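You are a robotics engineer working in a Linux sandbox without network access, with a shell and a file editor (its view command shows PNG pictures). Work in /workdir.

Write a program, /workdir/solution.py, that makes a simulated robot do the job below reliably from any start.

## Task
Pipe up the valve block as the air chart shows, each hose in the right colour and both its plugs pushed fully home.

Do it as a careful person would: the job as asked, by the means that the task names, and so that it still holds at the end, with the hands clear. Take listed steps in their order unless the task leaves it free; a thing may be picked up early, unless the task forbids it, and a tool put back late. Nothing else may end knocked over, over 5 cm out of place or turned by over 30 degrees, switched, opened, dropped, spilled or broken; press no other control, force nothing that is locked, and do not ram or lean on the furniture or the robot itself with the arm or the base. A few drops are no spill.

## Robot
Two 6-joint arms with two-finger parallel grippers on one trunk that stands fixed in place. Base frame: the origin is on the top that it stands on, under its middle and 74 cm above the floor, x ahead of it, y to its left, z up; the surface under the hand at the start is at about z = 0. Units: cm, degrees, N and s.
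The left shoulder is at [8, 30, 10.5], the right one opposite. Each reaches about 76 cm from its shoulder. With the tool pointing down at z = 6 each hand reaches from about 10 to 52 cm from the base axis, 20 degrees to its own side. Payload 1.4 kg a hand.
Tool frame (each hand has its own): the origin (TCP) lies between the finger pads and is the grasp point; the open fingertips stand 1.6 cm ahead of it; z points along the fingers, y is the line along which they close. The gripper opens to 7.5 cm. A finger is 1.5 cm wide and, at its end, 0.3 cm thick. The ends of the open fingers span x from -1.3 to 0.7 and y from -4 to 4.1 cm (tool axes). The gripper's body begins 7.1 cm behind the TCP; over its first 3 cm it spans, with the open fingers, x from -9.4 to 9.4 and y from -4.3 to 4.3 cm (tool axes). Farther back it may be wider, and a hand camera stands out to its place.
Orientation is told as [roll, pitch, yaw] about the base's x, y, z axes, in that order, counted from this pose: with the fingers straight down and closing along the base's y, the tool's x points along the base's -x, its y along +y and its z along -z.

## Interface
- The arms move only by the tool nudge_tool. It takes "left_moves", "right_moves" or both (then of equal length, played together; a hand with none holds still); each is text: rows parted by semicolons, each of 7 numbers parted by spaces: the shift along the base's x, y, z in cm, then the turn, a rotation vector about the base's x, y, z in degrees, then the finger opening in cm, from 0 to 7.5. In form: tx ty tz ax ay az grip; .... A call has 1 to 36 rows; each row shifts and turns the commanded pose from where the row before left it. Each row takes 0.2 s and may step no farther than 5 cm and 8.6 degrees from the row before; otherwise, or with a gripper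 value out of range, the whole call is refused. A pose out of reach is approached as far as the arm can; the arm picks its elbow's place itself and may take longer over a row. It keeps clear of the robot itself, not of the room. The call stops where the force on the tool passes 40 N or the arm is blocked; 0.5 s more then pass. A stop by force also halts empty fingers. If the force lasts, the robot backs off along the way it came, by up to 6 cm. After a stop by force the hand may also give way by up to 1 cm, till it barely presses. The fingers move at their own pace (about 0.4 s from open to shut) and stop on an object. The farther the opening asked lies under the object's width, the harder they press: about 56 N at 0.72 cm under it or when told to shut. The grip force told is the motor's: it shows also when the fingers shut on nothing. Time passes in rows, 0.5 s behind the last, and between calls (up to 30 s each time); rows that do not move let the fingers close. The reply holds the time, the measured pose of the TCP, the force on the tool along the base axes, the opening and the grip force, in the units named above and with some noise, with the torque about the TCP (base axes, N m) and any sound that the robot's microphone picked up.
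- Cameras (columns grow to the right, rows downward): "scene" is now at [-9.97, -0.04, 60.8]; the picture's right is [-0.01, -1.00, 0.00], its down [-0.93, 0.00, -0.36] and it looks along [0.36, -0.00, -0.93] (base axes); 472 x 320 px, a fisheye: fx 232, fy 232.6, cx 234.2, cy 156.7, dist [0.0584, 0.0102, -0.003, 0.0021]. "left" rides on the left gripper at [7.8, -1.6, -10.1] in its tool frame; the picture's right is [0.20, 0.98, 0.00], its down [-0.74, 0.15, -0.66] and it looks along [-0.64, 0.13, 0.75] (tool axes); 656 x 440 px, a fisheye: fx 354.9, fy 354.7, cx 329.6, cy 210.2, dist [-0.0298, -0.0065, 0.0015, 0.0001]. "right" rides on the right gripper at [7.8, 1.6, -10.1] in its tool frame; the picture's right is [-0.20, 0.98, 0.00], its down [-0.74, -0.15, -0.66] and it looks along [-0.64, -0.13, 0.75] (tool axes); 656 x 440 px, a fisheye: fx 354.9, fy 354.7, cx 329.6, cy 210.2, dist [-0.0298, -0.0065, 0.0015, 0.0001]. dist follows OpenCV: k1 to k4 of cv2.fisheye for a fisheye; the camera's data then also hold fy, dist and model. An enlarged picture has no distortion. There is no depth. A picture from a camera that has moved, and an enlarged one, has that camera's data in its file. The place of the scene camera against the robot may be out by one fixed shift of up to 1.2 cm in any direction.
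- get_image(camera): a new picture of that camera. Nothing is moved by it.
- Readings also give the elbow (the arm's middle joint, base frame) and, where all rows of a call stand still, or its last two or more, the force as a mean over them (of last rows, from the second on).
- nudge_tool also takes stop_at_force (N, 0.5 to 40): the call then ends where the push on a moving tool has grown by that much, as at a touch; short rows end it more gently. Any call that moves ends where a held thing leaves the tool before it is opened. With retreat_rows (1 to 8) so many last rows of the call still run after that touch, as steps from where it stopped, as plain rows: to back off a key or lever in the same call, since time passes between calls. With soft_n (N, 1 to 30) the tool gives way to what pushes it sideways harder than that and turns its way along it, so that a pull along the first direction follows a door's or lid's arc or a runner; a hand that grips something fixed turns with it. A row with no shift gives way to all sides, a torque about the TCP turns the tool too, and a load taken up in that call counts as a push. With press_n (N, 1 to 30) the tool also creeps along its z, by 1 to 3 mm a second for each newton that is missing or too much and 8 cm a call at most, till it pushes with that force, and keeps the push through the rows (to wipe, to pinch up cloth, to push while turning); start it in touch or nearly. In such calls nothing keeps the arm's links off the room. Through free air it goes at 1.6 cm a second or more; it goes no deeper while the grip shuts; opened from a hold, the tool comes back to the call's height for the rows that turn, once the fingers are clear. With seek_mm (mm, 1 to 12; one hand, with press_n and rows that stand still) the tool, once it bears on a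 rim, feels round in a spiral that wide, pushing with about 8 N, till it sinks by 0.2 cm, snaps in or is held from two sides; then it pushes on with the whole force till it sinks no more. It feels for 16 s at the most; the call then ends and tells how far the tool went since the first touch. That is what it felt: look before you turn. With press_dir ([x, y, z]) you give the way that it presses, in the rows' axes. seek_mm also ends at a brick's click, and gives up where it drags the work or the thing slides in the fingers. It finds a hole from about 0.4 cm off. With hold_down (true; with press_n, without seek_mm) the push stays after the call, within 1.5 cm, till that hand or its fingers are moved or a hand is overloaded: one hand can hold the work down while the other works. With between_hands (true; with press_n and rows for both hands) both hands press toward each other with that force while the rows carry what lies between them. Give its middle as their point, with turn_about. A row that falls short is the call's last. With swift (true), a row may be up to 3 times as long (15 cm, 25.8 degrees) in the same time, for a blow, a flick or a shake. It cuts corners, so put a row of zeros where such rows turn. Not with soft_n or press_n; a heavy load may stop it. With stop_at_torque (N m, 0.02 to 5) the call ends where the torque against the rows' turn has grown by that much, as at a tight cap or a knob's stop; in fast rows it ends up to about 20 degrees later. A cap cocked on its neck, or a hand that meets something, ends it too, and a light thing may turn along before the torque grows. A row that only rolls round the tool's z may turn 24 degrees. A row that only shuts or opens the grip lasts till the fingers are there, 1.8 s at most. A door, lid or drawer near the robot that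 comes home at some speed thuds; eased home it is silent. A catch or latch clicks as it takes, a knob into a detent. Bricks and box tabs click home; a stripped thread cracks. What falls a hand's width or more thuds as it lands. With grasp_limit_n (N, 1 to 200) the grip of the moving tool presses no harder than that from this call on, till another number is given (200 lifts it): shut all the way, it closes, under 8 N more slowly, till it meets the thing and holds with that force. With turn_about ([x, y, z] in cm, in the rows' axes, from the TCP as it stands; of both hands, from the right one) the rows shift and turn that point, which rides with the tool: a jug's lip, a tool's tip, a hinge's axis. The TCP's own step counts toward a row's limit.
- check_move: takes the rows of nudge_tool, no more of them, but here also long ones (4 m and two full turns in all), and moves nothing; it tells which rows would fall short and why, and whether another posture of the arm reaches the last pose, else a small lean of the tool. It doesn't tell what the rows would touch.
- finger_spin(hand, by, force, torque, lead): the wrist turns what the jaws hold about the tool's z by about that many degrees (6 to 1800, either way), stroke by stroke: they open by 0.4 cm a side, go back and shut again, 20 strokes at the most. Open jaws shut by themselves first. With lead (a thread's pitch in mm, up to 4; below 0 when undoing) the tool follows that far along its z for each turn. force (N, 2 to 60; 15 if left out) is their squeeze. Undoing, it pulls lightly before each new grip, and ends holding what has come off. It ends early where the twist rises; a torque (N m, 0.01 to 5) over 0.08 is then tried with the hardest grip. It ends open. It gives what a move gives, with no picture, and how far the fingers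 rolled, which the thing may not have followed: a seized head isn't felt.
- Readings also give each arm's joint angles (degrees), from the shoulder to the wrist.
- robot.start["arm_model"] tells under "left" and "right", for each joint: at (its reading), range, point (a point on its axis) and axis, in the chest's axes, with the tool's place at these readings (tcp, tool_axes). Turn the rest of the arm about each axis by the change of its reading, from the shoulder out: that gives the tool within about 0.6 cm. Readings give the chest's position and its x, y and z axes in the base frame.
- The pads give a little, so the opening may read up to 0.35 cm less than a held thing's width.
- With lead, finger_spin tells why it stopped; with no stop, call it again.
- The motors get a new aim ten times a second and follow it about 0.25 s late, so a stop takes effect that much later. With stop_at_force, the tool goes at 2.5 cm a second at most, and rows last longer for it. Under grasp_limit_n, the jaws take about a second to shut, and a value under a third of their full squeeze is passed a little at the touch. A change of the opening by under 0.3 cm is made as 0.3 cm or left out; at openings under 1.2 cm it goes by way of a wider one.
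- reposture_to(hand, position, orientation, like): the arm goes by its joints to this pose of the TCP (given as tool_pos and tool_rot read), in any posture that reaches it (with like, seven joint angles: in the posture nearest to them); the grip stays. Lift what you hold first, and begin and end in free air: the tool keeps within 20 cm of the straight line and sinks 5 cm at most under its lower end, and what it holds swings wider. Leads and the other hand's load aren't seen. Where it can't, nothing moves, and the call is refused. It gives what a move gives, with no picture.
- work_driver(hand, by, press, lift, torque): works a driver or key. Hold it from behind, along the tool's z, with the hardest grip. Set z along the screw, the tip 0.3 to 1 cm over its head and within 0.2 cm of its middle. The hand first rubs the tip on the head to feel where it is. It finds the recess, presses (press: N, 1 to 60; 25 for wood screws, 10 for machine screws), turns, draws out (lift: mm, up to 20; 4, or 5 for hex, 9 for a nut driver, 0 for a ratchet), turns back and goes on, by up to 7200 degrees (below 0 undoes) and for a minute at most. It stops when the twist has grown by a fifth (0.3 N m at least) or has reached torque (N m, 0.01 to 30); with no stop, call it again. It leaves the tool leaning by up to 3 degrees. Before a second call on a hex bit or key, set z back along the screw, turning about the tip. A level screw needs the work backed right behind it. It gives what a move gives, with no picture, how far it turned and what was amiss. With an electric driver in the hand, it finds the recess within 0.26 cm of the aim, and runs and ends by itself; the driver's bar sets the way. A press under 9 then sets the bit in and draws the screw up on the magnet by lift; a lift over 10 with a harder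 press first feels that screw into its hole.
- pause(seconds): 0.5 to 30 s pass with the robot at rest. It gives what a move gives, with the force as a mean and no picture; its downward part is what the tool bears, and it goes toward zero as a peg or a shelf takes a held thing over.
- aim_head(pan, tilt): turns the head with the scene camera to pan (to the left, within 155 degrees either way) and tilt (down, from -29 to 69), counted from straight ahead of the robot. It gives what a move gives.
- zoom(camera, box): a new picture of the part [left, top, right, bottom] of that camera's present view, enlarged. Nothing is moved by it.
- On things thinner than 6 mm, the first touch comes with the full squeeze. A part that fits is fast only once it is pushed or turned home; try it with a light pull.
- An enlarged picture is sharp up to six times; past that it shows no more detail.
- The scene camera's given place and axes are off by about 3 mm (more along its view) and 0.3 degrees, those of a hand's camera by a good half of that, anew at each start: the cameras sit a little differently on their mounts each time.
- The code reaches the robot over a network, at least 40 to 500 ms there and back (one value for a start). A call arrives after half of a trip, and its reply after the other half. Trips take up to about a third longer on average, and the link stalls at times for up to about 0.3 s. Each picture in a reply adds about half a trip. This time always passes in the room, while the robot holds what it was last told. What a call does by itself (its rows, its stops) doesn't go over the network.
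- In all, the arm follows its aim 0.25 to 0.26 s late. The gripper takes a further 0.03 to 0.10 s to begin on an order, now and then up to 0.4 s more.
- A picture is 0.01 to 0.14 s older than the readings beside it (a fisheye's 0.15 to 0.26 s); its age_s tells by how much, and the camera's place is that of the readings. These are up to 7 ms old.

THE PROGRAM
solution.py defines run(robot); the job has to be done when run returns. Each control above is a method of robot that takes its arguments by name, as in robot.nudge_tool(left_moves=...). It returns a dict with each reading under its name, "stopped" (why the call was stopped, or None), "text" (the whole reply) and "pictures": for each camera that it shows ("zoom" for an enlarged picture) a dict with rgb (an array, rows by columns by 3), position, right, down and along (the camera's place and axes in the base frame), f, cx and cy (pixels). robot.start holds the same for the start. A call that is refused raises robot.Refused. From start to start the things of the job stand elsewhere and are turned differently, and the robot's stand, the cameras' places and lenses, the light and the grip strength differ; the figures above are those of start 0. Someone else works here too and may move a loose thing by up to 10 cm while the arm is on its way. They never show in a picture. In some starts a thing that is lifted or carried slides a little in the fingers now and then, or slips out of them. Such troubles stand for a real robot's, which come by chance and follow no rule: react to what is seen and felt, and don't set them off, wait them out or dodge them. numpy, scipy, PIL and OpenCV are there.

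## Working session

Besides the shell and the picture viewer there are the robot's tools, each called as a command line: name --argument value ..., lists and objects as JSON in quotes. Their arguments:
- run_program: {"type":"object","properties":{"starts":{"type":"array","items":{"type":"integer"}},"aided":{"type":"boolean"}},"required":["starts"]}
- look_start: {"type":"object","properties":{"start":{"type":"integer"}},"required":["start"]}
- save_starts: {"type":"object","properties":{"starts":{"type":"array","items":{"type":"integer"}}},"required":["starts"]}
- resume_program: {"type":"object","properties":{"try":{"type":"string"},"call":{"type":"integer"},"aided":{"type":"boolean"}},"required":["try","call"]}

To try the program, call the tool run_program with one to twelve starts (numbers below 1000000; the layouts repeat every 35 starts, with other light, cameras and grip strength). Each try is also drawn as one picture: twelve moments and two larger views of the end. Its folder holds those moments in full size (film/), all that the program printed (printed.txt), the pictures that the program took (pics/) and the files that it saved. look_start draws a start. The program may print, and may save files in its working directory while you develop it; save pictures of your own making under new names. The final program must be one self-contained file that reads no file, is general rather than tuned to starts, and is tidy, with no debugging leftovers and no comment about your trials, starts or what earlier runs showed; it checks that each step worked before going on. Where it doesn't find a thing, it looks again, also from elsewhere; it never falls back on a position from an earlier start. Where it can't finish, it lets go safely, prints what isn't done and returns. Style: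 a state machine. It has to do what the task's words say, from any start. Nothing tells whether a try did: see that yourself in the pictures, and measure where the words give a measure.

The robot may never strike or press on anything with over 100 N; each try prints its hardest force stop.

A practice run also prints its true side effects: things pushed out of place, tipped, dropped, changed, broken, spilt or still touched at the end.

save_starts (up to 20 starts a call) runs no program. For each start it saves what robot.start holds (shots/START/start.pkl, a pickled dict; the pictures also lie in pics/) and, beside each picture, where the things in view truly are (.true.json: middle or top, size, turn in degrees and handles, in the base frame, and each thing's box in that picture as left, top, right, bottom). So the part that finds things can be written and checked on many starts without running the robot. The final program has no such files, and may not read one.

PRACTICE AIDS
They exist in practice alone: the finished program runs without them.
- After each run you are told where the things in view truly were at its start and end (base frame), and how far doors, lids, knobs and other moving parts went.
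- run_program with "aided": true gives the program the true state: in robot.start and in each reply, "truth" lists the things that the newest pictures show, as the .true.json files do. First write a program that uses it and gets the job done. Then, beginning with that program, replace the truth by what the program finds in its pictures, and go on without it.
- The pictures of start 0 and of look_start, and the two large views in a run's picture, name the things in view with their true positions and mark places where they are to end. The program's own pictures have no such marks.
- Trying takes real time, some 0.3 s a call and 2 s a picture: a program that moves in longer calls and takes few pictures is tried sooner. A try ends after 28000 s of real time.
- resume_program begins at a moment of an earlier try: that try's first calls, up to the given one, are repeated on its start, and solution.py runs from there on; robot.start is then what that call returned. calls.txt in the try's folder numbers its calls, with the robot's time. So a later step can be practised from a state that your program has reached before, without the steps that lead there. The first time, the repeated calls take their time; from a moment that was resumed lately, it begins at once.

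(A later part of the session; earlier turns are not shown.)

```bash
cd /workdir/dev; cat src/p0_head.py src/p1_geom.py
```

```text
"""Pipe up the valve block as the air chart shows.

The head camera finds the fittings, reads the chart and maps the hoses. Each plug is then
taken by its body, lined up with its fitting in the hand camera, pushed home and tugged.
Lengths are in cm, angles in degrees, forces in N.
"""
import itertools
from dataclasses import dataclass, field

import cv2
import numpy as np
from scipy import ndimage
from scipy.optimize import least_squares, linear_sum_assignment
from scipy.spatial.transform import Rotation

AHEAD, LEFT, UP = np.eye(3)

# The robot.
SIDES = {"left": 1, "right": -1}
ARM_BASE = {"left": np.array([6.0, 30.0, 0.0]), "right": np.array([6.0, -30.0, 0.0])}
TOOL_DOWN = np.diag([-1.0, 1.0, -1.0])
JOINT_LIMITS = np.array([[-148, 173], [-88, 118], [2, 175], [-88, 88], [2, 178], [-118, 118]])
SHOULDER, UPPER_ARM, FOREARM, ELBOW_CRANK, WRIST_LINK = (2.0, 10.5), 26.4, 25.2, 13.75, 7.36
WRIST = np.array([-4.4, 0.0, -16.63])
JOINT_STIFFNESS = np.array([400.0, 400.0, 400.0, 13.0, 13.0, 13.0])
LEAN = 38.0
TRAVEL_Z = 19.0

# The jig, in its own frame: origin in the mouth of the middle fitting, x into the block.
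PORT_Y = np.array([25.0, 18.0, 8.0, 4.0, 0.0, -4.0, -8.0, -18.0, -23.0, -33.5])
VALVE_PORTS = [2, 3, 4, 5, 6]
OTHER_PORTS = [0, 1, 7, 8, 9]
PORT_Z = 4.5
FACE_X = 0.835
BORE_R, RING_R = 0.41, 0.75
CHART_FOOT = np.array([19.75, 0.0, 7.0])
CHART_TILT = 17.9
CHART_ROWS = (20.95, 16.5, 12.0, 7.5, 3.05)

# The plug, measured back from its tip.
PLUG_LENGTH, BODY_FRONT, BODY_REAR, COLLAR_FRONT = 4.5, 1.6, 4.05, 4.2
STEM_R, BODY_R, COLLAR_R, HOSE_R = 0.3, 0.7, 0.63, 0.25
COLOURS = ("blue", "orange", "white")
HOSE_LENGTH = {"blue": 34.2, "orange": 34.2, "white": 45.5}
HOME_DEPTH = 1.58


# ---------------------------------------------------------------- geometry

def unit(v):
    v = np.asarray(v, float)
    return v / np.maximum(np.linalg.norm(v, axis=-1, keepdims=True), 1e-12)


def heading(angle):
    a = np.radians(angle)
    return np.stack([np.cos(a), np.sin(a), np.zeros_like(a)], axis=-1)


def bearing(v):
    return np.degrees(np.arctan2(v[..., 1], v[..., 0]))


def wrap(angle):
    return (angle + 180.0) % 360.0 - 180.0


def spin(vector):
    return Rotation.from_rotvec(vector, degrees=True).as_matrix()


def spin_of(matrix):
    return Rotation.from_matrix(matrix).as_rotvec(degrees=True)


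def turn_onto(a, b):
    """The smallest rotation vector that turns direction a onto direction b."""
    axis = np.cross(a, b)
    return unit(axis) * np.degrees(np.arctan2(np.linalg.norm(axis), a @ b))


@dataclass
class Pose:
    pos: np.ndarray
    rot: np.ndarray

    def __matmul__(self, other):
        return Pose(self.place(other.pos), self.rot @ other.rot)

    def inverse(self):
        return Pose(-self.rot.T @ self.pos, self.rot.T)

    def place(self, points):
        return np.asarray(points) @ self.rot.T + self.pos

    def local(self, points):
        return (np.asarray(points) - self.pos) @ self.rot

    def shifted(self, shift):
        return Pose(self.pos + shift, self.rot)

    def turned(self, vector, about):
        turn = spin(vector)
        return Pose(about + turn @ (self.pos - about), turn @ self.rot)

    def toward(self, other, share):
        turn = spin(share * spin_of(other.rot @ self.rot.T))
        return Pose(self.pos + share * (other.pos - self.pos), turn @ self.rot)


ORIGIN = Pose(np.zeros(3), np.eye(3))


def tool_axes(yaw, lean=LEAN, roll=0.0):
    """Fingers down and leaning toward `yaw`, then rolled about that heading."""
    return spin(UP * yaw) @ spin(AHEAD * roll) @ spin(-LEFT * lean) @ TOOL_DOWN


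def tool_angles(rot):
    """The yaw, lean and roll that tool_axes takes."""
    yaw, roll, pitch = Rotation.from_matrix(rot @ TOOL_DOWN).as_euler("ZXY", degrees=True)
    return np.array([yaw, -pitch, roll])


def arm_joints(side, pose):
    """The joint angles that give a tool pose, or None if it is out of reach."""
    wrist = pose.place(WRIST)
    azimuth = bearing(wrist - ARM_BASE[side])
    out, across = heading(azimuth), heading(azimuth + 90.0)
    fingers = pose.rot[:, 2]
    last = unit(fingers - (fingers @ across) * across)
    knuckle = wrist - WRIST_LINK * last - ARM_BASE[side]
    reach, height = knuckle @ out - SHOULDER[0], knuckle[2] - SHOULDER[1]
    span = np.hypot(reach, height)
    if not 8.0 < span < UPPER_ARM + FOREARM - 0.5:
        return None
    shoulder = np.degrees(np.arctan2(reach, height)
                          - np.arccos((UPPER_ARM**2 + span**2 - FOREARM**2) / (2 * UPPER_ARM * span)))
    elbow = ELBOW_CRANK + np.degrees(np.arccos((span**2 - UPPER_ARM**2 - FOREARM**2) / (2 * UPPER_ARM * FOREARM)))
    pitch = wrap(np.degrees(np.arctan2(last @ out, last[2])) - shoulder - elbow)
    swing = 90.0 + SIDES[side] * np.degrees(np.arcsin(fingers @ across))
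    roll = SIDES[side] * turn_onto(np.cross(across, last), pose.rot[:, 0]) @ -fingers
    return np.array([-SIDES[side] * azimuth, shoulder, elbow, pitch, swing, roll])


def arm_pose(side, joints):
    """The tool pose that joint angles give."""
    turn, shoulder, elbow, pitch, swing, roll = joints
    out, across = heading(-SIDES[side] * turn), heading(90.0 - SIDES[side] * turn)

    def link(angle):
        return np.sin(np.radians(angle)) * out + np.cos(np.radians(angle)) * UP

    last = link(shoulder + elbow + pitch)
    wrist = (ARM_BASE[side] + SHOULDER[0] * out + SHOULDER[1] * UP + UPPER_ARM * link(shoulder)
             + FOREARM * link(shoulder + elbow - ELBOW_CRANK) + WRIST_LINK * last)
    fingers = np.sin(np.radians(swing)) * last - SIDES[side] * np.cos(np.radians(swing)) * across
    back = spin(-SIDES[side] * roll * fingers) @ np.cross(across, last)
    rot = np.column_stack([back, np.cross(fingers, back), fingers])
    return Pose(wrist - rot @ WRIST, rot)


def joint_margin(side, pose):
    joints = arm_joints(side, pose)
    if joints is None:
        return -90.0
    return min((joints - JOINT_LIMITS[:, 0]).min(), (JOINT_LIMITS[:, 1] - joints).min())


def strained(side, pose, point, force):
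    """The pose to ask for so that the soft joints hold `pose` while `point` pushes with `force`."""
    joints, carried = arm_joints(side, pose), pose.local(point)
    levers = np.array([arm_pose(side, joints + step).place(carried) - point for step in np.eye(6) * 0.01])
    torques = levers @ force / 100.0 / np.radians(0.01)
    return arm_pose(side, joints + np.degrees(torques / JOINT_STIFFNESS))


def straight(start, goal):
    """Poses along a straight line, without the start."""
    turn = np.linalg.norm(spin_of(goal.rot @ start.rot.T))
    count = int(max(np.linalg.norm(goal.pos - start.pos) / 2.5, turn / 7.0)) + 1
    return [start.toward(goal, share) for share in np.linspace(0, 1, count + 1)[1:]]


def swung(side, start, goal):
    """Poses that the hand passes when all joints turn evenly, without the start."""
    first, last = arm_joints(side, start), arm_joints(side, goal)
    if first is None or last is None:
        return straight(start, goal)
    count = int(np.abs(last - first).max() / 5.0) + 1
    return [arm_pose(side, joints) for joints in np.linspace(first, last, count + 1)[1:]]


# ---------------------------------------------------------------- pictures

class Picture:
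    """A white-balanced picture with its lens and the pose of its camera."""

    def __init__(self, data, gains=None):
        rgb = np.asarray(data["rgb"], np.float32)
        self.gains = self.grey_gains(rgb) if gains is None else gains
        self.rgb = rgb * self.gains
        u, _, v = np.linalg.svd(np.array([data["right"], data["down"], data["along"]]).T)
        self.pose = Pose(np.array(data["position"], float), u @ v)
        self.focal = np.array([data["f"], data.get("fy", data["f"])], float)
        self.centre = np.array([data["cx"], data["cy"]], float)
        self.dist = data["dist"] if data.get("model") == "fisheye" else None
        self.size = np.array(rgb.shape[1::-1])

    @staticmethod
    def grey_gains(rgb):
        pixels = cv2.blur(rgb, (5, 5))[::4, ::4].reshape(-1, 3) + 1.0
        level = pixels.mean(axis=1)
        pixels = pixels[(level > np.percentile(level, 45)) & (level < 245)]
        tint = np.median(pixels / pixels.mean(axis=1, keepdims=True), axis=0)
        return (1.0 / tint).astype(np.float32)

    def bent(self, angle):
        square = angle * angle
        k = self.dist
        return 1 + square * (k[0] + square * (k[1] + square * (k[2] + square * k[3])))

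    def pixels(self, points, pose=None):
        q = (pose or self.pose).local(points)
        if self.dist is None:
            scale = 1.0 / np.maximum(q[..., 2], 1e-3)
        else:
            radius = np.maximum(np.hypot(q[..., 0], q[..., 1]), 1e-9)
            angle = np.arctan2(radius, q[..., 2])
            scale = angle * self.bent(angle) / radius
        return q[..., :2] * scale[..., None] * self.focal + self.centre

    def rays(self, pixels):
        xy = (np.asarray(pixels, float) - self.centre) / self.focal
        depth = np.ones(xy.shape[:-1])
        if self.dist is not None:
            radius = np.maximum(np.linalg.norm(xy, axis=-1), 1e-9)
            angle = radius
            for _ in range(8):
                angle = radius / self.bent(angle)
            depth = radius / np.tan(angle)
        return unit(np.concatenate([xy, depth[..., None]], axis=-1)) @ self.pose.rot.T

    def inside(self, pixels, border=0.0):
        return ((pixels >= border) & (pixels <= self.size - 1 - border)).all(axis=-1)

    def colours(self, points, pose=None):
        return lookup(self.rgb, self.pixels(points, pose))


def best_view(pictures, point):
    return min(pictures, key=lambda picture: np.abs(picture.pixels(point) - picture.size / 2).max())


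def lookup(image, pixels):
    """Bilinear samples of an image at an array of (column, row) places."""
    flat = np.clip(pixels.reshape(-1, 2), -1e4, 1e4).astype(np.float32)
    padded = np.resize(flat, (len(flat) // 1024 + 1, 1024, 2))
    values = cv2.remap(image, padded, None, cv2.INTER_LINEAR, borderMode=cv2.BORDER_REPLICATE)
    channels = image.shape[2:]
    return values.reshape((-1,) + channels)[:len(flat)].reshape(pixels.shape[:-1] + channels)


def sheet(centre, right, down, half_width, half_height, step):
    """A grid of points on a plane, laid out like a picture."""
    columns = np.arange(-round(half_width / step), round(half_width / step) + 1) * step
    rows = np.arange(-round(half_height / step), round(half_height / step) + 1) * step
    return centre + columns[None, :, None] * right + rows[:, None, None] * down


def ramp(values, low, high):
    return np.clip((values - low) / (high - low), 0.0, 1.0)


def blur(image, sigma):
    return cv2.GaussianBlur(image, (0, 0), sigma)


def brightness(rgb):
    return rgb.mean(axis=-1)


def ring_blue(rgb):
    red, green, blue = np.moveaxis(rgb, -1, 0)
    return ramp((blue - np.maximum(red, green)) / (blue + 12), 0.1, 0.35)


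def brass(rgb):
    red, green, blue = np.moveaxis(rgb, -1, 0)
    return (ramp((np.minimum(red, green) - blue) / (red + 12), 0.1, 0.3)
            * ramp((red - green) / (red + 12), 0.5, 0.35))


def hose_blue(rgb):
    red, green, blue = np.moveaxis(rgb, -1, 0)
    return ramp((blue - red) / (blue + 12), 0.25, 0.55) * ramp((green - red) / (blue + 12), 0.1, 0.22)


def hose_orange(rgb):
    red, green, _ = np.moveaxis(rgb, -1, 0)
    return ramp((red - green) / (red + 12), 0.25, 0.45)


def peak_offset(before, peak, after):
    bend = np.minimum(before - 2 * peak + after, -1e-9)
    return np.clip(0.5 * (before - after) / bend, -0.5, 0.5)


def best_match(scores):
    """The top of a score map as (column, row), finer than a pixel, and its height."""
    inner = scores[1:-1, 1:-1]
    row, column = np.add(np.unravel_index(inner.argmax(), inner.shape), 1)
    return np.array([column + peak_offset(*scores[row, column - 1:column + 2]),
                     row + peak_offset(*scores[row - 1:row + 2, column])]), scores[row, column]
```

```bash
cd /workdir/dev; cat src/p5_plan.py src/p6_rig.py
```

```text
# ---------------------------------------------------------------- planning

GRIP_BACK = 3.35
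PAD = np.array([0.0, 0.0, 1.1])
FINGER_END = np.array([0.3, 0.0, 1.6])
OPENING = 2.8
STANDOFF = 3.5
LIFT = 7.0
LEAST_MARGIN = 3.0
GRIP_STYLES = [(turn, roll) for turn in (0, -15, 15) for roll in (0, -14, 14)]
LOOKOUTS = [np.array([x, y, z]) for x, y, z in (
    (0, 0, 5.0), (-2, 0, 5.0), (0, 0, 7.0), (2, 0, 5.0), (0, -2.5, 6.0), (0, 2.5, 6.0), (-4, 0, 5.0), (-3, 0, 7.0),
    (0, 0, 9.0), (0, 0, 3.5), (-2.5, 0, 3.5))]
JIG_BOXES = [([-0.3, -41.0, -5.0], [30.0, 37.0, -3.7]), ([0.0, -37.0, -5.0], [30.0, 36.0, 4.6]),
             ([1.5, -41.0, -5.0], [30.0, 37.0, 6.9]), ([2.8, -41.0, -5.0], [30.0, 37.0, 8.6]),
             ([17.0, -26.0, -5.0], [30.0, 26.0, 35.0])]
ROBOT_COLUMNS = np.array([(0.0, 0.0, 5.3, 60.0)] + [
    (base[0], base[1] + aside, 3.7, top) for base in ARM_BASE.values() for aside, top in ((0, 16.0), (-6.5, 2.0), (6.5, 2.0))])


def hand_points(side):
    """The outline of the gripper with its camera and wrist, in the tool's frame."""
    fingers = [np.linspace([tip, sign * (OPENING / 2 + 0.3), 1.6], [root, sign * (OPENING / 2 + 2.0), -5.3], 6)
               for tip, root in ((0.7, 1.4), (-1.3, -9.4)) for sign in (-1, 1)]
    rail = itertools.product((1.4, -4.0, -9.4), (-4.3, 0.0, 4.3), (-7.1, -10.1))
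    wrist = itertools.product((0.0, -8.8), (-4.0, 4.0), (-15.0, -22.0))
    camera = np.array([8.8, -1.8 * SIDES[side], -11.2]) + list(itertools.product((-2.0, 0.0, 2.0), repeat=3))
    return np.vstack([*fingers, list(rail), list(wrist), camera])


HAND = {side: hand_points(side) for side in SIDES}


def plug_grip(plug, turn=0.0, roll=0.0):
    """The hand's pose that holds a plug by its body, with the camera over the hose."""
    pitch = np.clip(np.degrees(np.arcsin(plug.axis[2])), -7.0, 7.0)
    rot = tool_axes(bearing(plug.axis) + turn, LEAN + pitch, roll)
    return Pose(plug.at(GRIP_BACK) - rot @ PAD, rot)


def hose_grip(point, yaw, lean):
    """The hand's pose whose fingertips rest on the table on either side of a hose."""
    rot = tool_axes(yaw, lean)
    return Pose(np.append(point[:2], -0.45) - rot @ FINGER_END, rot)


def port_grip(jig, port, depth):
    return plug_grip(plug_in_port(jig, port, None, depth))


def polar_pose(side, radius, outward, height=TRAVEL_Z, lean=30.0):
    azimuth = SIDES[side] * outward
    return Pose(ARM_BASE[side] + radius * heading(azimuth) + height * UP, tool_axes(azimuth, lean))


def joined(side, poses):
    return [pose for start, goal in zip(poses, poses[1:]) for pose in swung(side, start, goal)]


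def parking_poses(side):
    return [polar_pose(side, 30.0, 100.0), polar_pose(side, 39.0, 135.0)]


def way_to_park(side, start):
    yaw, lean, roll = tool_angles(start.rot)
    top = Pose(np.append(start.pos[:2], max(TRAVEL_Z, start.pos[2])), tool_axes(yaw, max(lean, 12.0), roll))
    return straight(start, top) + joined(side, [top] + parking_poses(side))


def turning_pose(side, pose, radius=24.0):
    """A high pose in which the arm swings round its base to where it faces `pose`."""
    return polar_pose(side, radius, SIDES[side] * bearing(pose.place(WRIST) - ARM_BASE[side]), 17.0)


class Room:
    """What the hands must keep clear of, and the ways that do."""

    def __init__(self, jig, table, seated):
        self.jig = jig
        boxes = JIG_BOXES + [(port_point(port) - [3.3, 0.7, 0.7], port_point(port) + [0.0, 0.7, 0.7]) for port in seated]
        totes = jig.local(table.points[table.totes > 0])
        for sign in SIDES.values():
            tote = totes[sign * totes[:, 1] > 42.0]
            if len(tote):
                boxes.append(([*tote[:, :2].min(axis=0) - 0.8, -5.0], [70.0, tote[:, 1].max() + 0.8, 3.2]))
        self.lows, self.highs = np.array(boxes).swapaxes(0, 1)

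    def clearance(self, side, pose):
        """The free space round a hand, less what its true pose may be off by."""
        points = pose.place(HAND[side])[:, None]
        local = self.jig.local(points)
        boxes = np.linalg.norm(np.maximum(np.maximum(self.lows - local, local - self.highs), 0.0), axis=-1)
        columns = np.maximum(np.linalg.norm(points[..., :2] - ROBOT_COLUMNS[:, :2], axis=-1) - ROBOT_COLUMNS[:, 2],
                             points[..., 2] - ROBOT_COLUMNS[:, 3])
        slack = 0.2 + 0.07 * np.linalg.norm(HAND[side], axis=1)
        own = min((columns.min(axis=1) - slack).min(), np.linalg.norm((pose.pos - ARM_BASE[side])[:2]) - 14.3)
        return min((boxes.min(axis=1) - slack).min(), 3.0 * own)

    def awkwardness(self, side, pose):
        """From 0 for an easy pose to about 5 for a tight one; infinite if it cannot be taken."""
        clearance = self.clearance(side, pose)
        margin = min(joint_margin(side, pose), joint_margin(side, pose.shifted(4.0 * UP))) if clearance > 0 else 0.0
        if margin < LEAST_MARGIN:
            return np.inf
        return 2.0 * ramp(margin, 18.0, LEAST_MARGIN) + 2.5 * ramp(clearance, 1.5, 0.0)

    def passable(self, side, path, room, floor):
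        return all(pose.pos[2] > floor and self.clearance(side, pose) > room and joint_margin(side, pose) > 1.5
                   for pose in path)

    def way_in(self, side, grip):
        """Poses that lead from the turning pose to a lookout over `grip`, or None."""
        for offset in LOOKOUTS:
            lookout = grip.shifted(offset)
            if not self.passable(side, [lookout], 1.8, 0.0):
                continue
            for rise, radius in itertools.product((4.0, 2.0, 0.0), (24.0, 30.0, 19.0)):
                above = lookout.shifted(rise * UP)
                turning = turning_pose(side, above, radius)
                path = [turning] + swung(side, turning, above) + [lookout]
                if self.passable(side, path, 1.6, lookout.pos[2] - 0.5):
                    return path
        return None

    def way_across(self, side, start, goal):
        """Poses that lift something from `start`, carry it over and lower it to `goal`, or None."""
        for height, back in itertools.product((LIFT + 1.5, LIFT - 0.5), (0.0, 3.0, 6.0)):
            first, last = (Pose(np.append(pose.pos[:2], height), pose.rot) for pose in (start, goal))
            via = first.shifted(-back * AHEAD)
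            for across in (straight(via, last), swung(side, via, last)):
                if self.passable(side, [first, via], 0.0, 0.0) and self.passable(side, across[1:], 0.7, 6.0):
                    return [first, via] + across + [goal]
        return None


@dataclass
class Move:
    """One trip of a hand: it fits a plug, pushes home a half-fitted one, or only shifts a hose."""
    kind: str
    cost: float
    side: str
    plug: Plug
    grip: Pose
    goal: Pose = None
    port: int = None
    style: tuple = (0.0, 0.0)
    way_in: list = field(default_factory=list)


class Planner:
    """Chooses the next move from what lies on the table."""

    def __init__(self, room, lines, hoses, failures, shifts):
        self.room, self.lines, self.hoses, self.failures, self.shifts = room, lines, hoses, failures, shifts
        self.port_costs = {(side, port): room.awkwardness(side, port_grip(room.jig, port, -STANDOFF))
                           + ramp(joint_margin(side, port_grip(room.jig, port, HOME_DEPTH)), 25.0, 10.0) * 3.0
                           for side in SIDES for port in range(len(PORT_Y))}

    def next_move(self):
        wanted = list(self.wanted())
        fits = [move for want in wanted for move in self.fits(*want)]
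        shift_cost = 5.5 + self.shifts
        move = self.first_passable(move for move in fits if move.cost < shift_cost)
        if move is None:
            shifts = [move for want in wanted for move in self.shifts_of(*want)]
            move = self.first_passable(shifts) or self.first_passable(fits)
        return move

    def first_passable(self, moves):
        for move in sorted(moves, key=lambda move: move.cost)[:40]:
            if move.kind == "push" or self.room.way_across(move.side, move.grip, move.goal):
                move.way_in = self.room.way_in(move.side, move.grip)
                if move.way_in:
                    return move
        return None

    def wanted(self):
        """The plugs that may be fitted next: each with its hose, its fittings and a bias."""
        taken = {plug.port for hose in self.hoses for plug in hose.plugs}
        half_done = {hose.plugs[0].colour for hose in self.hoses if len(hose.loose()) == 1}
        for hose in self.hoses:
            lines = [line for line in self.lines if line.colour == hose.plugs[0].colour]
            if len(hose.loose()) == 1:
                seat = next(plug.port for plug in hose.plugs if plug.port is not None)
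                ports = [port for line in lines if seat in line.ports for port in line.ports if port not in taken]
                yield hose, hose.loose()[0], ports, -1.5
            elif hose.loose() and hose.plugs[0].colour not in half_done:
                nearness = ramp(hose.path[:, 0].mean(), 32.0, 12.0)
                for end, plug in enumerate(sorted(hose.plugs, key=lambda plug: -plug.middle[1])):
                    yield hose, plug, [line.ports[end] for line in lines if taken.isdisjoint(line.ports)], nearness

    def clutter(self, hose, plug):
        """Points of all that lies about, but for a plug and the hose just behind it."""
        points = [other.path for other in self.hoses if other is not hose] + [hose.path_from(plug)[14:]]
        points += [other.at(np.arange(0.0, PLUG_LENGTH, 0.5)[:, None])
                   for each in self.hoses for other in each.plugs if other is not plug]
        return np.vstack(points)

    @staticmethod
    def crowding(clutter, plug):
        body = plug.at(np.array([[1.6], [2.6], [3.6], [4.4]]))
        return 6.0 * ramp(np.linalg.norm(clutter[:, None, :2] - body[:, :2], axis=-1).min(), 2.1, 0.9)

    def setback(self, kind, side, place):
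        """The cost of trying again what has failed here before."""
        return sum(1.5 + 1.5 * (move.side == side) for move in self.failures
                   if move.kind == kind and np.linalg.norm(move.grip.pos - place) < 3.0)

    def fits(self, hose, plug, ports, bias):
        if not plug.score or not (hose.sure or len(hose.loose()) == 2):
            return
        crowding = self.crowding(self.clutter(hose, plug), plug)
        for side, style in itertools.product(SIDES, GRIP_STYLES):
            grip = plug_grip(plug, *style)
            cost = bias + crowding + np.abs(style).sum() / 15.0 + self.setback("fit", side, grip.pos)
            cost += self.room.awkwardness(side, grip)
            for port in ports:
                total = cost + self.port_costs[side, port] + 0.01 * abs(PORT_Y[port])
                if np.isfinite(total):
                    yield Move("fit", total, side, plug, grip, port_grip(self.room.jig, port, -STANDOFF), port, style)

    def push_for(self, plug):
        grip = plug_grip(plug)
        return self.first_passable(
            Move("push", self.port_costs[side, plug.port] + self.setback("push", side, grip.pos), side, plug, grip,
                 port=plug.port) for side in SIDES if np.isfinite(self.port_costs[side, plug.port]))

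    def shifts_of(self, hose, plug, ports, bias):
        """Moves that take a hose behind its plug and lay the plug where it is easy to take."""
        path, clutter = hose.path_from(plug), self.clutter(hose, plug)
        far = next(other for other in hose.plugs if other is not plug)
        anchor = path[-1] if far.port is None else path[max(len(path) - round(SAG_LENGTH / TRACE_STEP), 0)]
        places = []
        for x, y, extra in itertools.product(np.arange(15.0, 29.0, 3.0), np.arange(-20.0, 21.0, 4.0), (0, -25, 25)):
            middle = np.array([x, plug.middle[1] + y, BODY_R])
            turn = wrap(bearing(middle - anchor) - bearing(plug.middle - anchor)) + extra
            motion = Pose(middle - spin(UP * turn) @ plug.middle, spin(UP * turn))
            laid, distance = plug.moved(motion), np.linalg.norm(middle - plug.middle)
            stretch = np.linalg.norm(laid.at(PLUG_LENGTH) - path[-1]) - 0.92 * HOSE_LENGTH[plug.colour]
            if distance < 4.0 or (far.port is not None and stretch > 0):
                continue
            ease = min(np.mean([self.room.awkwardness(side, plug_grip(laid).shifted(slip * AHEAD)) for slip in (-2, 2)])
                       + min(self.port_costs[side, port] for port in ports) for side in SIDES)
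            push = max(np.linalg.norm(plug.middle - anchor) - np.linalg.norm(middle - anchor), 0.0)
            places.append((ease + self.crowding(clutter, laid) + 0.06 * distance + 0.1 * push + abs(extra) / 30.0, motion))
        places = [place for place in sorted(places, key=lambda place: place[0])[:12] if np.isfinite(place[0])]
        others = np.vstack([other.path for other in self.hoses if other is not hose] + [
            other.at(np.arange(0.0, PLUG_LENGTH)[:, None]) for each in self.hoses for other in each.plugs])
        for index, side, flip, lean in itertools.product(range(4, min(len(path) - 2, 30), 2), SIDES, (0, 180), (8, 25)):
            if path[index, 2] > 1.2:
                continue
            grip = hose_grip(path[index], bearing(path[index - 2] - path[index + 2]) + flip, lean)
            cost = (bias + self.room.awkwardness(side, grip) + 0.15 * index + self.setback("shift", side, grip.pos)
                    + 6.0 * ramp(np.linalg.norm((others - path[index])[:, :2], axis=1).min(), 2.4, 1.0))
            for ease, motion in places if np.isfinite(cost) else []:
                goal = (motion @ grip).shifted(0.9 * UP)
                total = cost + ease + 0.5 * self.room.awkwardness(side, goal)
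                if np.isfinite(total):
                    yield Move("shift", total, side, plug, grip, goal)
                    break

# ---------------------------------------------------------------- the robot

class Snag(Exception):
    """A step did not work out; the job backs off and plans again."""


class Rig:
    """The robot's controls in terms of poses."""

    def __init__(self, robot):
        self.robot = robot
        self.take(robot.start)
        self.grip = {side: 7.5 for side in SIDES}
        self.lens = {name: Picture(data) for name, data in robot.start["pictures"].items()}
        self.mount = {side: self.pose[side].inverse() @ self.lens[side].pose for side in SIDES}
        self.head_aim, self.head_shift = None, np.zeros(3)

    def take(self, reading):
        self.reading = reading
        self.pose = {side: Pose(np.array(reading[side + "_tool_pos"], float), Rotation.from_euler(
            "xyz", reading[side + "_tool_rot"], degrees=True).as_matrix() @ TOOL_DOWN) for side in SIDES}

    def width(self, side):
        return self.reading[side + "_grip_width"]

    def aim_head(self, pan, tilt):
        if self.head_aim == (pan, tilt):
            return
        self.head_aim = (pan, tilt)
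        self.robot.aim_head(pan=pan, tilt=tilt)
        self.take(self.robot.pause(seconds=0.5))
        self.lens["scene"] = Picture(self.robot.get_image(camera="scene")["pictures"]["scene"])

    def hand_picture(self, side, around=None):
        """A picture from a hand camera, enlarged on points in the tool's frame if given."""
        if around is None:
            picture = self.lens[side] = Picture(self.robot.get_image(camera=side)["pictures"][side])
        else:
            picture = self.zoom(side, self.lens[side].pixels(around, self.mount[side]))
        self.pose[side] = picture.pose @ self.mount[side].inverse()
        return picture

    def head_picture(self, around):
        picture = self.zoom("scene", self.lens["scene"].pixels(around - self.head_shift))
        picture.pose = picture.pose.shifted(self.head_shift)
        return picture

    def zoom(self, camera, pixels):
        lens = self.lens[camera]
        pixels = pixels.reshape(-1, 2)
        low = np.clip(pixels.min(axis=0), 0, lens.size - 20)
        high = np.clip(pixels.max(axis=0), low + 16, lens.size - 1)
        reply = self.robot.zoom(camera=camera, box=[int(v) for v in (*low, *high)])
        return Picture(reply["pictures"]["zoom"], lens.gains)

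    @staticmethod
    def steps(last, path, stride):
        """Rows of shift and turn that lead from a pose through a list of others."""
        rows = []
        for pose in path:
            shift, turn = pose.pos - last.pos, spin_of(pose.rot @ last.rot.T)
            count = int(np.ceil(max(np.linalg.norm(shift) / stride, np.linalg.norm(turn) / 8.0, 0.5)))
            rows += [np.concatenate([shift, turn]) / count] * count
            last = pose
        return rows

    def play(self, rows, **options):
        """Plays rows for one or both hands; returns why the robot stopped, if it did."""
        length = max(len(r) for r in rows.values())
        for first in range(0, length, 36):
            for side, moves in rows.items():
                moves = (moves + [np.zeros(6)] * length)[first:min(first + 36, length)]
                options[side + "_moves"] = "; ".join(
                    " ".join(f"{v:.3f}" for v in (*move, self.grip[side])) for move in moves)
            self.take(self.robot.nudge_tool(**options))
            if self.reading["stopped"]:
                return self.reading["stopped"]
        return None

    def follow(self, paths, stride=4.0, rest=1, **options):
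        """Leads hands through lists of poses; raises Snag if the move is cut short."""
        rows = {side: self.steps(self.pose[side], path, stride) + [np.zeros(6)] * rest for side, path in paths.items()}
        stopped = self.play(rows, **options)
        if stopped:
            raise Snag(stopped)
        for side, path in paths.items():
            error = path[-1].inverse() @ self.pose[side]
            if np.linalg.norm(error.pos) > 2.5 or np.linalg.norm(spin_of(error.rot)) > 8.0:
                raise Snag("the hand did not arrive")

    def feel(self, side, path, stride):
        """Leads a hand slowly through a list of poses until it touches something."""
        self.play({side: self.steps(self.pose[side], path, stride)}, stop_at_force=5)

    def set_grip(self, side, opening):
        self.grip[side] = opening
        self.play({side: [np.zeros(6)] * 2})


class Thrust:
    """A straight push or pull on the held plug that allows for the give of the joints."""

    def __init__(self, rig, side, tip, direction):
        self.rig, self.side, self.tip, self.direction = rig, side, tip, direction
        self.start = self.aim = rig.pose[side]
        self.force = 0.0
        self.snapped = False

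    def travel(self):
        return (self.rig.pose[self.side].place(self.tip) - self.start.place(self.tip)) @ self.direction

    def bear(self, force, lead):
        """Asks for `force`, a little ahead of where the tip is; False if the robot broke off."""
        rig, side = self.rig, self.side
        pose = self.start.shifted((self.travel() + lead) * self.direction)
        aim = strained(side, pose, pose.place(self.tip), force * self.direction)
        stopped = rig.play({side: rig.steps(self.aim, [aim], 0.6) + [np.zeros(6)] * 2})
        self.snapped |= "snap" in rig.reading["text"]
        note("   bear", force, "travel", self.travel())  # DEV
        slack = force > 13.0 and -np.dot(rig.reading[side + "_contact_force"], self.direction) < 4.0
        self.aim, self.force = (rig.pose[side], 0.0) if stopped or slack else (aim, force)
        return not (stopped or slack)

    def relax(self):
        if self.force:
            self.bear(0.0, -0.015 * self.force)
```

```bash
cd /workdir/dev; cat src/p4_table.py; cat rec.py build.sh sumlog.py
```

```text
# ---------------------------------------------------------------- hoses on the table

MAP_STEP, MAP_Z = 0.1, 0.6
DARK = len(COLOURS)
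TRACE_STEP = 0.6
SAG_LENGTH = 13.0


def disc(radius):
    return cv2.getStructuringElement(cv2.MORPH_ELLIPSE, (2 * round(radius / MAP_STEP) + 1,) * 2)


class TableMap:
    """Pictures laid flat on the table, as one layer for each hose colour and one for dark bodies."""

    def __init__(self, pictures, centre, half_x, half_y):
        self.eye = pictures[0].pose.pos
        self.points = sheet(np.array([*centre[:2], MAP_Z]), LEFT, AHEAD, half_y, half_x, MAP_STEP)
        rgb = blur(mosaic(pictures, self.points), 0.8)
        grey = brightness(rgb)
        light = grey / (cv2.medianBlur(np.clip(grey, 0, 255).astype(np.uint8), 61) + 1.0)
        plain = ramp(np.ptp(rgb, axis=-1) / (rgb.max(axis=-1) + 12), 0.35, 0.15)
        blue = ramp((rgb[..., 2] - rgb[..., 0]) / (rgb[..., 2] + 12), 0.2, 0.45)
        ridge = cv2.morphologyEx(np.log(grey + 10), cv2.MORPH_TOPHAT, disc(0.7))
        self.totes = cv2.morphologyEx((blur(blue, 1.5) > 0.3).astype(np.uint8), cv2.MORPH_OPEN, disc(1.5))
        self.layers = np.dstack([blue, hose_orange(rgb), ramp(ridge, 0.08, 0.25) * ramp(light, 1.06, 1.22) * plain,
                                 ramp(light, 0.8, 0.55) * plain]).astype(np.float32)
        self.layers[cv2.dilate(self.totes | (grey < 1), disc(0.4)) > 0] = 0.0

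    def at(self, points, layers=None):
        return lookup(self.layers if layers is None else layers, (points - self.points[0, 0])[..., 1::-1] / MAP_STEP)

    def flat(self, points):
        """Where points above the table show in the map."""
        return self.eye + (points - self.eye) * (self.eye[2] - MAP_Z) / (self.eye[2] - points[..., 2:])

    def raised(self, points, heights):
        return self.eye + (points - self.eye) * (self.eye[2] - heights[:, None]) / (self.eye[2] - MAP_Z)

    def offset_of(self, near, reach):
        """How far things in a smaller map seem moved against this one, and how well they agree."""
        half_x, half_y = np.array(near.layers.shape[:2]) // 2 * MAP_STEP + reach
        around = self.at(sheet(near.points.mean(axis=(0, 1)), LEFT, AHEAD, half_y, half_x, MAP_STEP))
        weights = np.array([1, 1, 1, 0.6], np.float32)
        scores = cv2.matchTemplate(blur(around * weights, 3.5) + 0.004, blur(near.layers * weights, 3.5), cv2.TM_CCORR_NORMED)
        place, score = best_match(scores)
        shift = reach - place * MAP_STEP
        return shift[0] * LEFT + shift[1] * AHEAD, score


def find_loose_plugs(table, jig):
    """All that looks like a plug: a dark body with a collar and a hose of one colour behind it."""
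    places = table.points[::2, ::2][blur(table.layers[..., DARK], 3.0)[::2, ::2] > 0.35]
    places = places[(jig.local(places)[:, 0] < 1.0) | (np.abs(jig.local(places)[:, 1] + 2.0) > 40.0)]
    places = places[np.min([np.linalg.norm(places - base, axis=1) for base in ARM_BASE.values()], axis=0) > 6.0]
    axes = heading(np.arange(0.0, 360.0, 7.5))

    def sample(axis, backs, sides):
        offsets = (2.8 - np.array(backs))[:, None, None] * axis + np.array(sides)[:, None] * np.cross(UP, axis)
        return table.at(places[:, None, None] + offsets)

    scores = []
    for axis in axes:
        body = sample(axis, (1.8, 2.3, 2.8, 3.3, 3.8), (-0.45, 0, 0.45))
        body = (body[..., DARK] + 0.4 * body[..., :DARK].max(axis=-1)).mean(axis=(1, 2))
        beside = sample(axis, (1.0, 2.0, 2.8, 3.6), (-1.25, 1.25))[..., DARK].mean(axis=(1, 2))
        collar = sample(axis, (4.35,), (-0.4, 0, 0.4))[..., :DARK].mean(axis=(1, 2))
        hose = sample(axis, (5.0, 5.6, 6.2, 6.8), (-0.15, 0.15))[..., :DARK].max(axis=2).mean(axis=1)
        scores.append((body * (1 - 0.6 * beside))[:, None] * np.sqrt(collar * hose))
    scores, plugs = np.array(scores), []
    while scores.size and scores.max() > 0.3:
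        turn, place, colour = np.unravel_index(scores.argmax(), scores.shape)
        middle = places[place] + (2.8 - PLUG_LENGTH / 2) * axes[turn]
        plugs.append(Plug(COLOURS[colour], np.append(middle[:2], BODY_R), axes[turn], scores.max()))
        distance = np.linalg.norm(places - places[place], axis=1)
        scores[np.ix_(axes @ axes[turn] > 0.7, distance < 1.3, [colour])] = 0.0
        scores[:, distance < 2.6] *= 1.0 - 0.5 * plugs[-1].score
    return plugs


class Trace:
    """A beam search along all ways that a hose may take from one of its plugs."""

    def __init__(self, table, plug):
        self.table, self.plug = table, plug
        own = table.layers[..., COLOURS.index(plug.colour)]
        self.own = blur(own, 1.0) / 0.9
        self.evidence = np.clip(np.maximum(self.own, 0.45 * table.layers.max(axis=-1)), 0, 1)
        self.stages = []
        points, angles = table.flat(plug.at(PLUG_LENGTH))[None], np.array([bearing(-plug.axis)])
        costs, turns = np.zeros(1), np.arange(-24.0, 24.1, 6.0)
        for _ in range(round((HOSE_LENGTH[plug.colour] + 9.0) / TRACE_STEP)):
            parents = np.repeat(np.arange(len(costs)), len(turns))
            angles = (angles[:, None] + turns).ravel()
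            steps = TRACE_STEP * heading(angles)
            points = points[parents] + steps
            seen = (table.at(points, self.evidence) + table.at(points - steps / 2, self.evidence)) / 2
            costs = (costs[:, None] + (turns / 17.0) ** 2).ravel() + 1.5 * (1 - seen)
            order = np.argsort(costs)
            cells = np.rint(np.column_stack([points[order, :2] / 0.25, angles[order] / 6.0])) @ [1e7, 1e4, 1.0]
            keep = order[np.sort(np.unique(cells, return_index=True)[1])[:900]]
            points, angles, costs = points[keep], angles[keep], costs[keep]
            self.stages.append((points, angles, costs, parents[keep]))

    def path(self, stage, index):
        points = []
        for stage_points, _, _, parents in self.stages[stage::-1]:
            points.append(stage_points[index])
            index = parents[index]
        return np.array(points[::-1])

    def lifted(self, path, other):
        """The path in space: a hose sags from a fitting down to the table."""
        along = TRACE_STEP * np.arange(1, len(path) + 1)
        heights = np.full(len(path), MAP_Z)
        for plug, distance in ((self.plug, along), (other, along[::-1])):
            if plug is not None and plug.port is not None:
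                heights = np.maximum(heights, PORT_Z * np.cos(np.pi / 2 * np.minimum(distance / (SAG_LENGTH + 3.0), 1)))
        return self.table.raised(path, heights)

    def to(self, other):
        """The cost and the path of the best way to another plug."""
        end, angle = self.table.flat(other.at(PLUG_LENGTH)), bearing(other.axis)
        length = HOSE_LENGTH[other.colour] + 1.5 * sum(plug.port is not None for plug in (self.plug, other))
        totals = [costs + np.minimum(np.linalg.norm(points - end, axis=1) / 0.5, 20.0) ** 2 + (wrap(angles - angle) / 20.0) ** 2
                  + (((stage + 1) * TRACE_STEP - length) / 1.5) ** 2
                  for stage, (points, angles, costs, _) in enumerate(self.stages)]
        stage = int(np.argmin([total.min() for total in totals]))
        return totals[stage].min(), self.lifted(self.path(stage, totals[stage].argmin()), other)

    def open_ended(self):
        """The hose as far as it can be seen."""
        path = self.path(round(HOSE_LENGTH[self.plug.colour] / TRACE_STEP), 0)
        gain = np.cumsum(np.minimum(self.table.at(path, self.own), 1.0) - 0.5)
        path = self.lifted(path[:max(gain.argmax(), 4) + 1], None)
        axis = heading(bearing(path[-1] - path[-4]))
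        return Hose([self.plug, Plug(self.plug.colour, path[-1] + axis * PLUG_LENGTH / 2, axis)], path, sure=False)


@dataclass
class Hose:
    """A hose from its first plug to its second. A plug that is hidden has no score."""
    plugs: list
    path: np.ndarray
    doubt: float = 0.0
    sure: bool = True

    def loose(self):
        return [plug for plug in self.plugs if plug.port is None]

    def path_from(self, plug):
        return self.path if plug is self.plugs[0] else self.path[::-1]

    def same_as(self, other):
        return all(plug.score and min(np.linalg.norm(plug.middle - twin.middle) for twin in other.plugs) < 2.5
                   for plug in self.plugs)


def groupings(items, count):
    """All ways to pick up to `count` pairs or single ones from a list."""
    if not items or not count:
        return [[]]
    first, rest = items[0], items[1:]
    ways = groupings(rest, count)
    for second in rest + [None]:
        ways += [[(first, second)] + way for way in groupings([item for item in rest if item != second], count - 1)]
    return ways


def find_hoses(table, plugs, count, earlier):
    """Joins the plugs of one colour into `count` hoses. A hose that has not moved keeps the
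    credit it had in the `earlier` look. Returns the hoses and all that were considered."""
    traces = [Trace(table, plug) for plug in plugs]
    hoses, costs = {}, {}
    for i, trace in enumerate(traces):
        hoses[i, None] = trace.open_ended()
        costs[i, None] = 70.0 - len(hoses[i, None].path) * TRACE_STEP / 2
        for j in range(i + 1, len(plugs)):
            costs[i, j], path = trace.to(plugs[j])
            hoses[i, j] = Hose([plugs[i], plugs[j]], path)

    def cost(way):
        used = {index for pair in way for index in pair}
        unused = sum(200.0 if plug.port is not None else 25.0 * plug.score for i, plug in enumerate(plugs) if i not in used)
        doubts = [old.doubt for pair in way for old in earlier if old.same_as(hoses[pair])]
        return sum(costs[pair] for pair in way) + 66.0 * (count - len(way)) + unused + min(doubts + [10.0])

    ways = sorted(((cost(way), way) for way in groupings(list(range(len(plugs))), count)), key=lambda item: item[0])
    lowest, best = ways[0]
    for pair, hose in hoses.items():
        hose.doubt = min(total for total, way in ways if pair in way) - lowest
        hose.sure &= min(total for total, way in ways if pair not in way) - lowest > 5.0
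    find_hoses.debug = [(round(float(total), 1), way) for total, way in ways[:3]], costs  # DEV
    return [hoses[pair] for pair in best], list(hoses.values())


import pickle as _pk
def note(*a):
    if Rec.me: Rec.me.log(*a)
def note_survey(job):
    R=Rec.me
    if not R: return
    for h in job.hoses: R.log('  hose',h.plugs[0].colour,[(p.port if p.port is not None else (round(float(p.middle[0]),1),round(float(p.middle[1]),1),round(float(bearing(p.axis))),round(float(p.score),2))) for p in h.plugs],'sure' if h.sure else 'UNSURE')
    R.surveys.append(dict(pic=len(R.pics)-1,hoses=[dict(path=h.path,plugs=[(p.colour,p.middle,p.axis,p.score,p.port) for p in h.plugs]) for h in job.hoses],jig=(job.jig.pos,job.jig.rot),shift=job.rig.head_shift,home=set(job.home)))
    T={}
    for p in R.pics[-3:]:
        for t in p['truth'] or []:
            if 'plug' in t['name']: T[tuple(t['centre'])]=t['name'][0]
    if T: R.log('  TRUE',' '.join('%s(%.1f,%.1f,%.1f)'%(n,*c) for c,n in sorted(T.items(),key=lambda i:(i[1],-i[0][1]))))
    R.save()
class Rec:
    """Development wrapper: keeps pictures, readings and notes."""
    me=None
    def __init__(s,robot):
        s.r=robot; s.start=robot.start; s.Refused=robot.Refused; s.last=robot.start; s.pics=[]; s.n=0; s.tag=''
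        s.f=open('log.txt','w'); s.truth=None; Rec.me=s; s.surveys=[]
    def __getattr__(s,name):
        def call(**k):
            r=getattr(s.r,name)(**k); s.n+=1
            if 'left_tool_pos' in r: s.last=r
            if r.get('truth'): s.truth=r['truth']
            for c,p in r.get('pictures',{}).items():
                p={a:b for a,b in p.items() if a!='rgb'}; p.update(tag=s.tag,kind=c,cam=k.get('camera'),truth=r.get('truth'),call=s.n,read={a:b for a,b in s.last.items() if a not in('pictures','truth','arm_model','text')})
                s.pics.append(p)
            if name=='nudge_tool':
                for h in('left','right'):
                    if h+'_moves' in k:
                        extra=[l[:150] for l in r['text'].split('\n') if not l.startswith(('left_','right_','chest','head','time_s','left joints','right joints','stops so far'))]
                        s.log('   .',h,'n',k[h+'_moves'].count(';')+1,r[h+'_tool_pos'],r[h+'_tool_rot'],'F',r.get(h+'_mean force',r[h+'_contact_force']),'w',r[h+'_grip_width'],{a:b for a,b in k.items() if 'moves' not in a} or '',extra or '')
            return r
        return call
    def log(s,*a):
        with np.printoptions(precision=2,suppress=True,linewidth=200):
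            print('[%d %.0fs p%d]'%(s.n,s.last['time_s'],len(s.pics)-1),*[('%.2f'%v if isinstance(v,(float,np.floating)) else v) for v in a],file=s.f,flush=True)
    def save(s):
        _pk.dump(dict(pics=s.pics,surveys=s.surveys),open('rec.pkl','wb'))
DEV_TUG=[]
def dev_tug(job):
    trip=job.trip
    if trip.move.kind=='fit' and trip.move.port in DEV_TUG:
        t=Thrust(job.rig,job.side,trip.held.at(0.0),-job.jig.rot[:,0]); d0=job.tip_offset(job.locate_hand())[0]
        for f in (6,9,11,12,13,14,15):
            t.bear(f,0.0)
            if job.tip_offset(job.locate_hand())[0]<d0-0.12: break
        t.relax(); job.tip_offset(job.locate_hand())
#!/bin/bash
# build.sh dev | clean
cd /workdir
if [ "$1" = clean ]; then cat dev/src/p*.py | grep -v '# DEV$' | cat -s > /tmp/s.py; python dev/tidy.py /tmp/s.py > solution.py
else cat dev/src/p*.py dev/rec.py "${@:2}" > solution.py; fi
python -m py_compile solution.py && wc -l solution.py
import re,sys,glob
def tips(lines): return [float(re.search(r'tip \[\s*(\S+)',l).group(1)) for l in lines if ' tip [' in l]
for d in sorted(sum([glob.glob('/workdir/runs/'+a) for a in sys.argv[1:]],[])):
    L=open(d+'/log.txt').read().split('\n'); print('==',d[14:])
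    st=[i for i,l in enumerate(L) if 'STATE' in l]+[len(L)]
    for a,b in zip(st,st[1:]):
        name=L[a].split()[-1]; seg=L[a:b]; call=L[a].split()[0][1:]
        if name=='plan':
            for l in seg:
                if 'MOVE' in l: print(call,re.sub(r'grip.*','',l.split('] ',1)[1]))
        if name=='align':
            t=[re.search(r'tip (\[[^]]*\])',l).group(1) for l in seg if ' tip [' in l]
            print('     align n%d'%len(t),t[-1] if t else '',end='')
        if name in('push','tug'):
            o=[]
            for l in seg:
                m=re.search(r'F \[([^]]*)\]',l)
                if m: F=[float(v) for v in m.group(1).split(',')]; s='*' if 'snap' in l else ''; s+='!' if 'stopped' in l else ''
                if ' bear ' in l: o.append('%g:%.0f%s'%(float(l.split()[-3]),-F[0],s))
                if ' tip [' in l: o.append('<%s>'%(' '.join(re.search(r'tip \[([^]]*)\]',l).group(1).split()[:3 if name=='push' and not any('<' in x for x in o) else 1])))
            print(' ' if name=='push' else '        tug',*o)
        for l in seg:
            if 'SNAG' in l: print('   ',l[:160])
```

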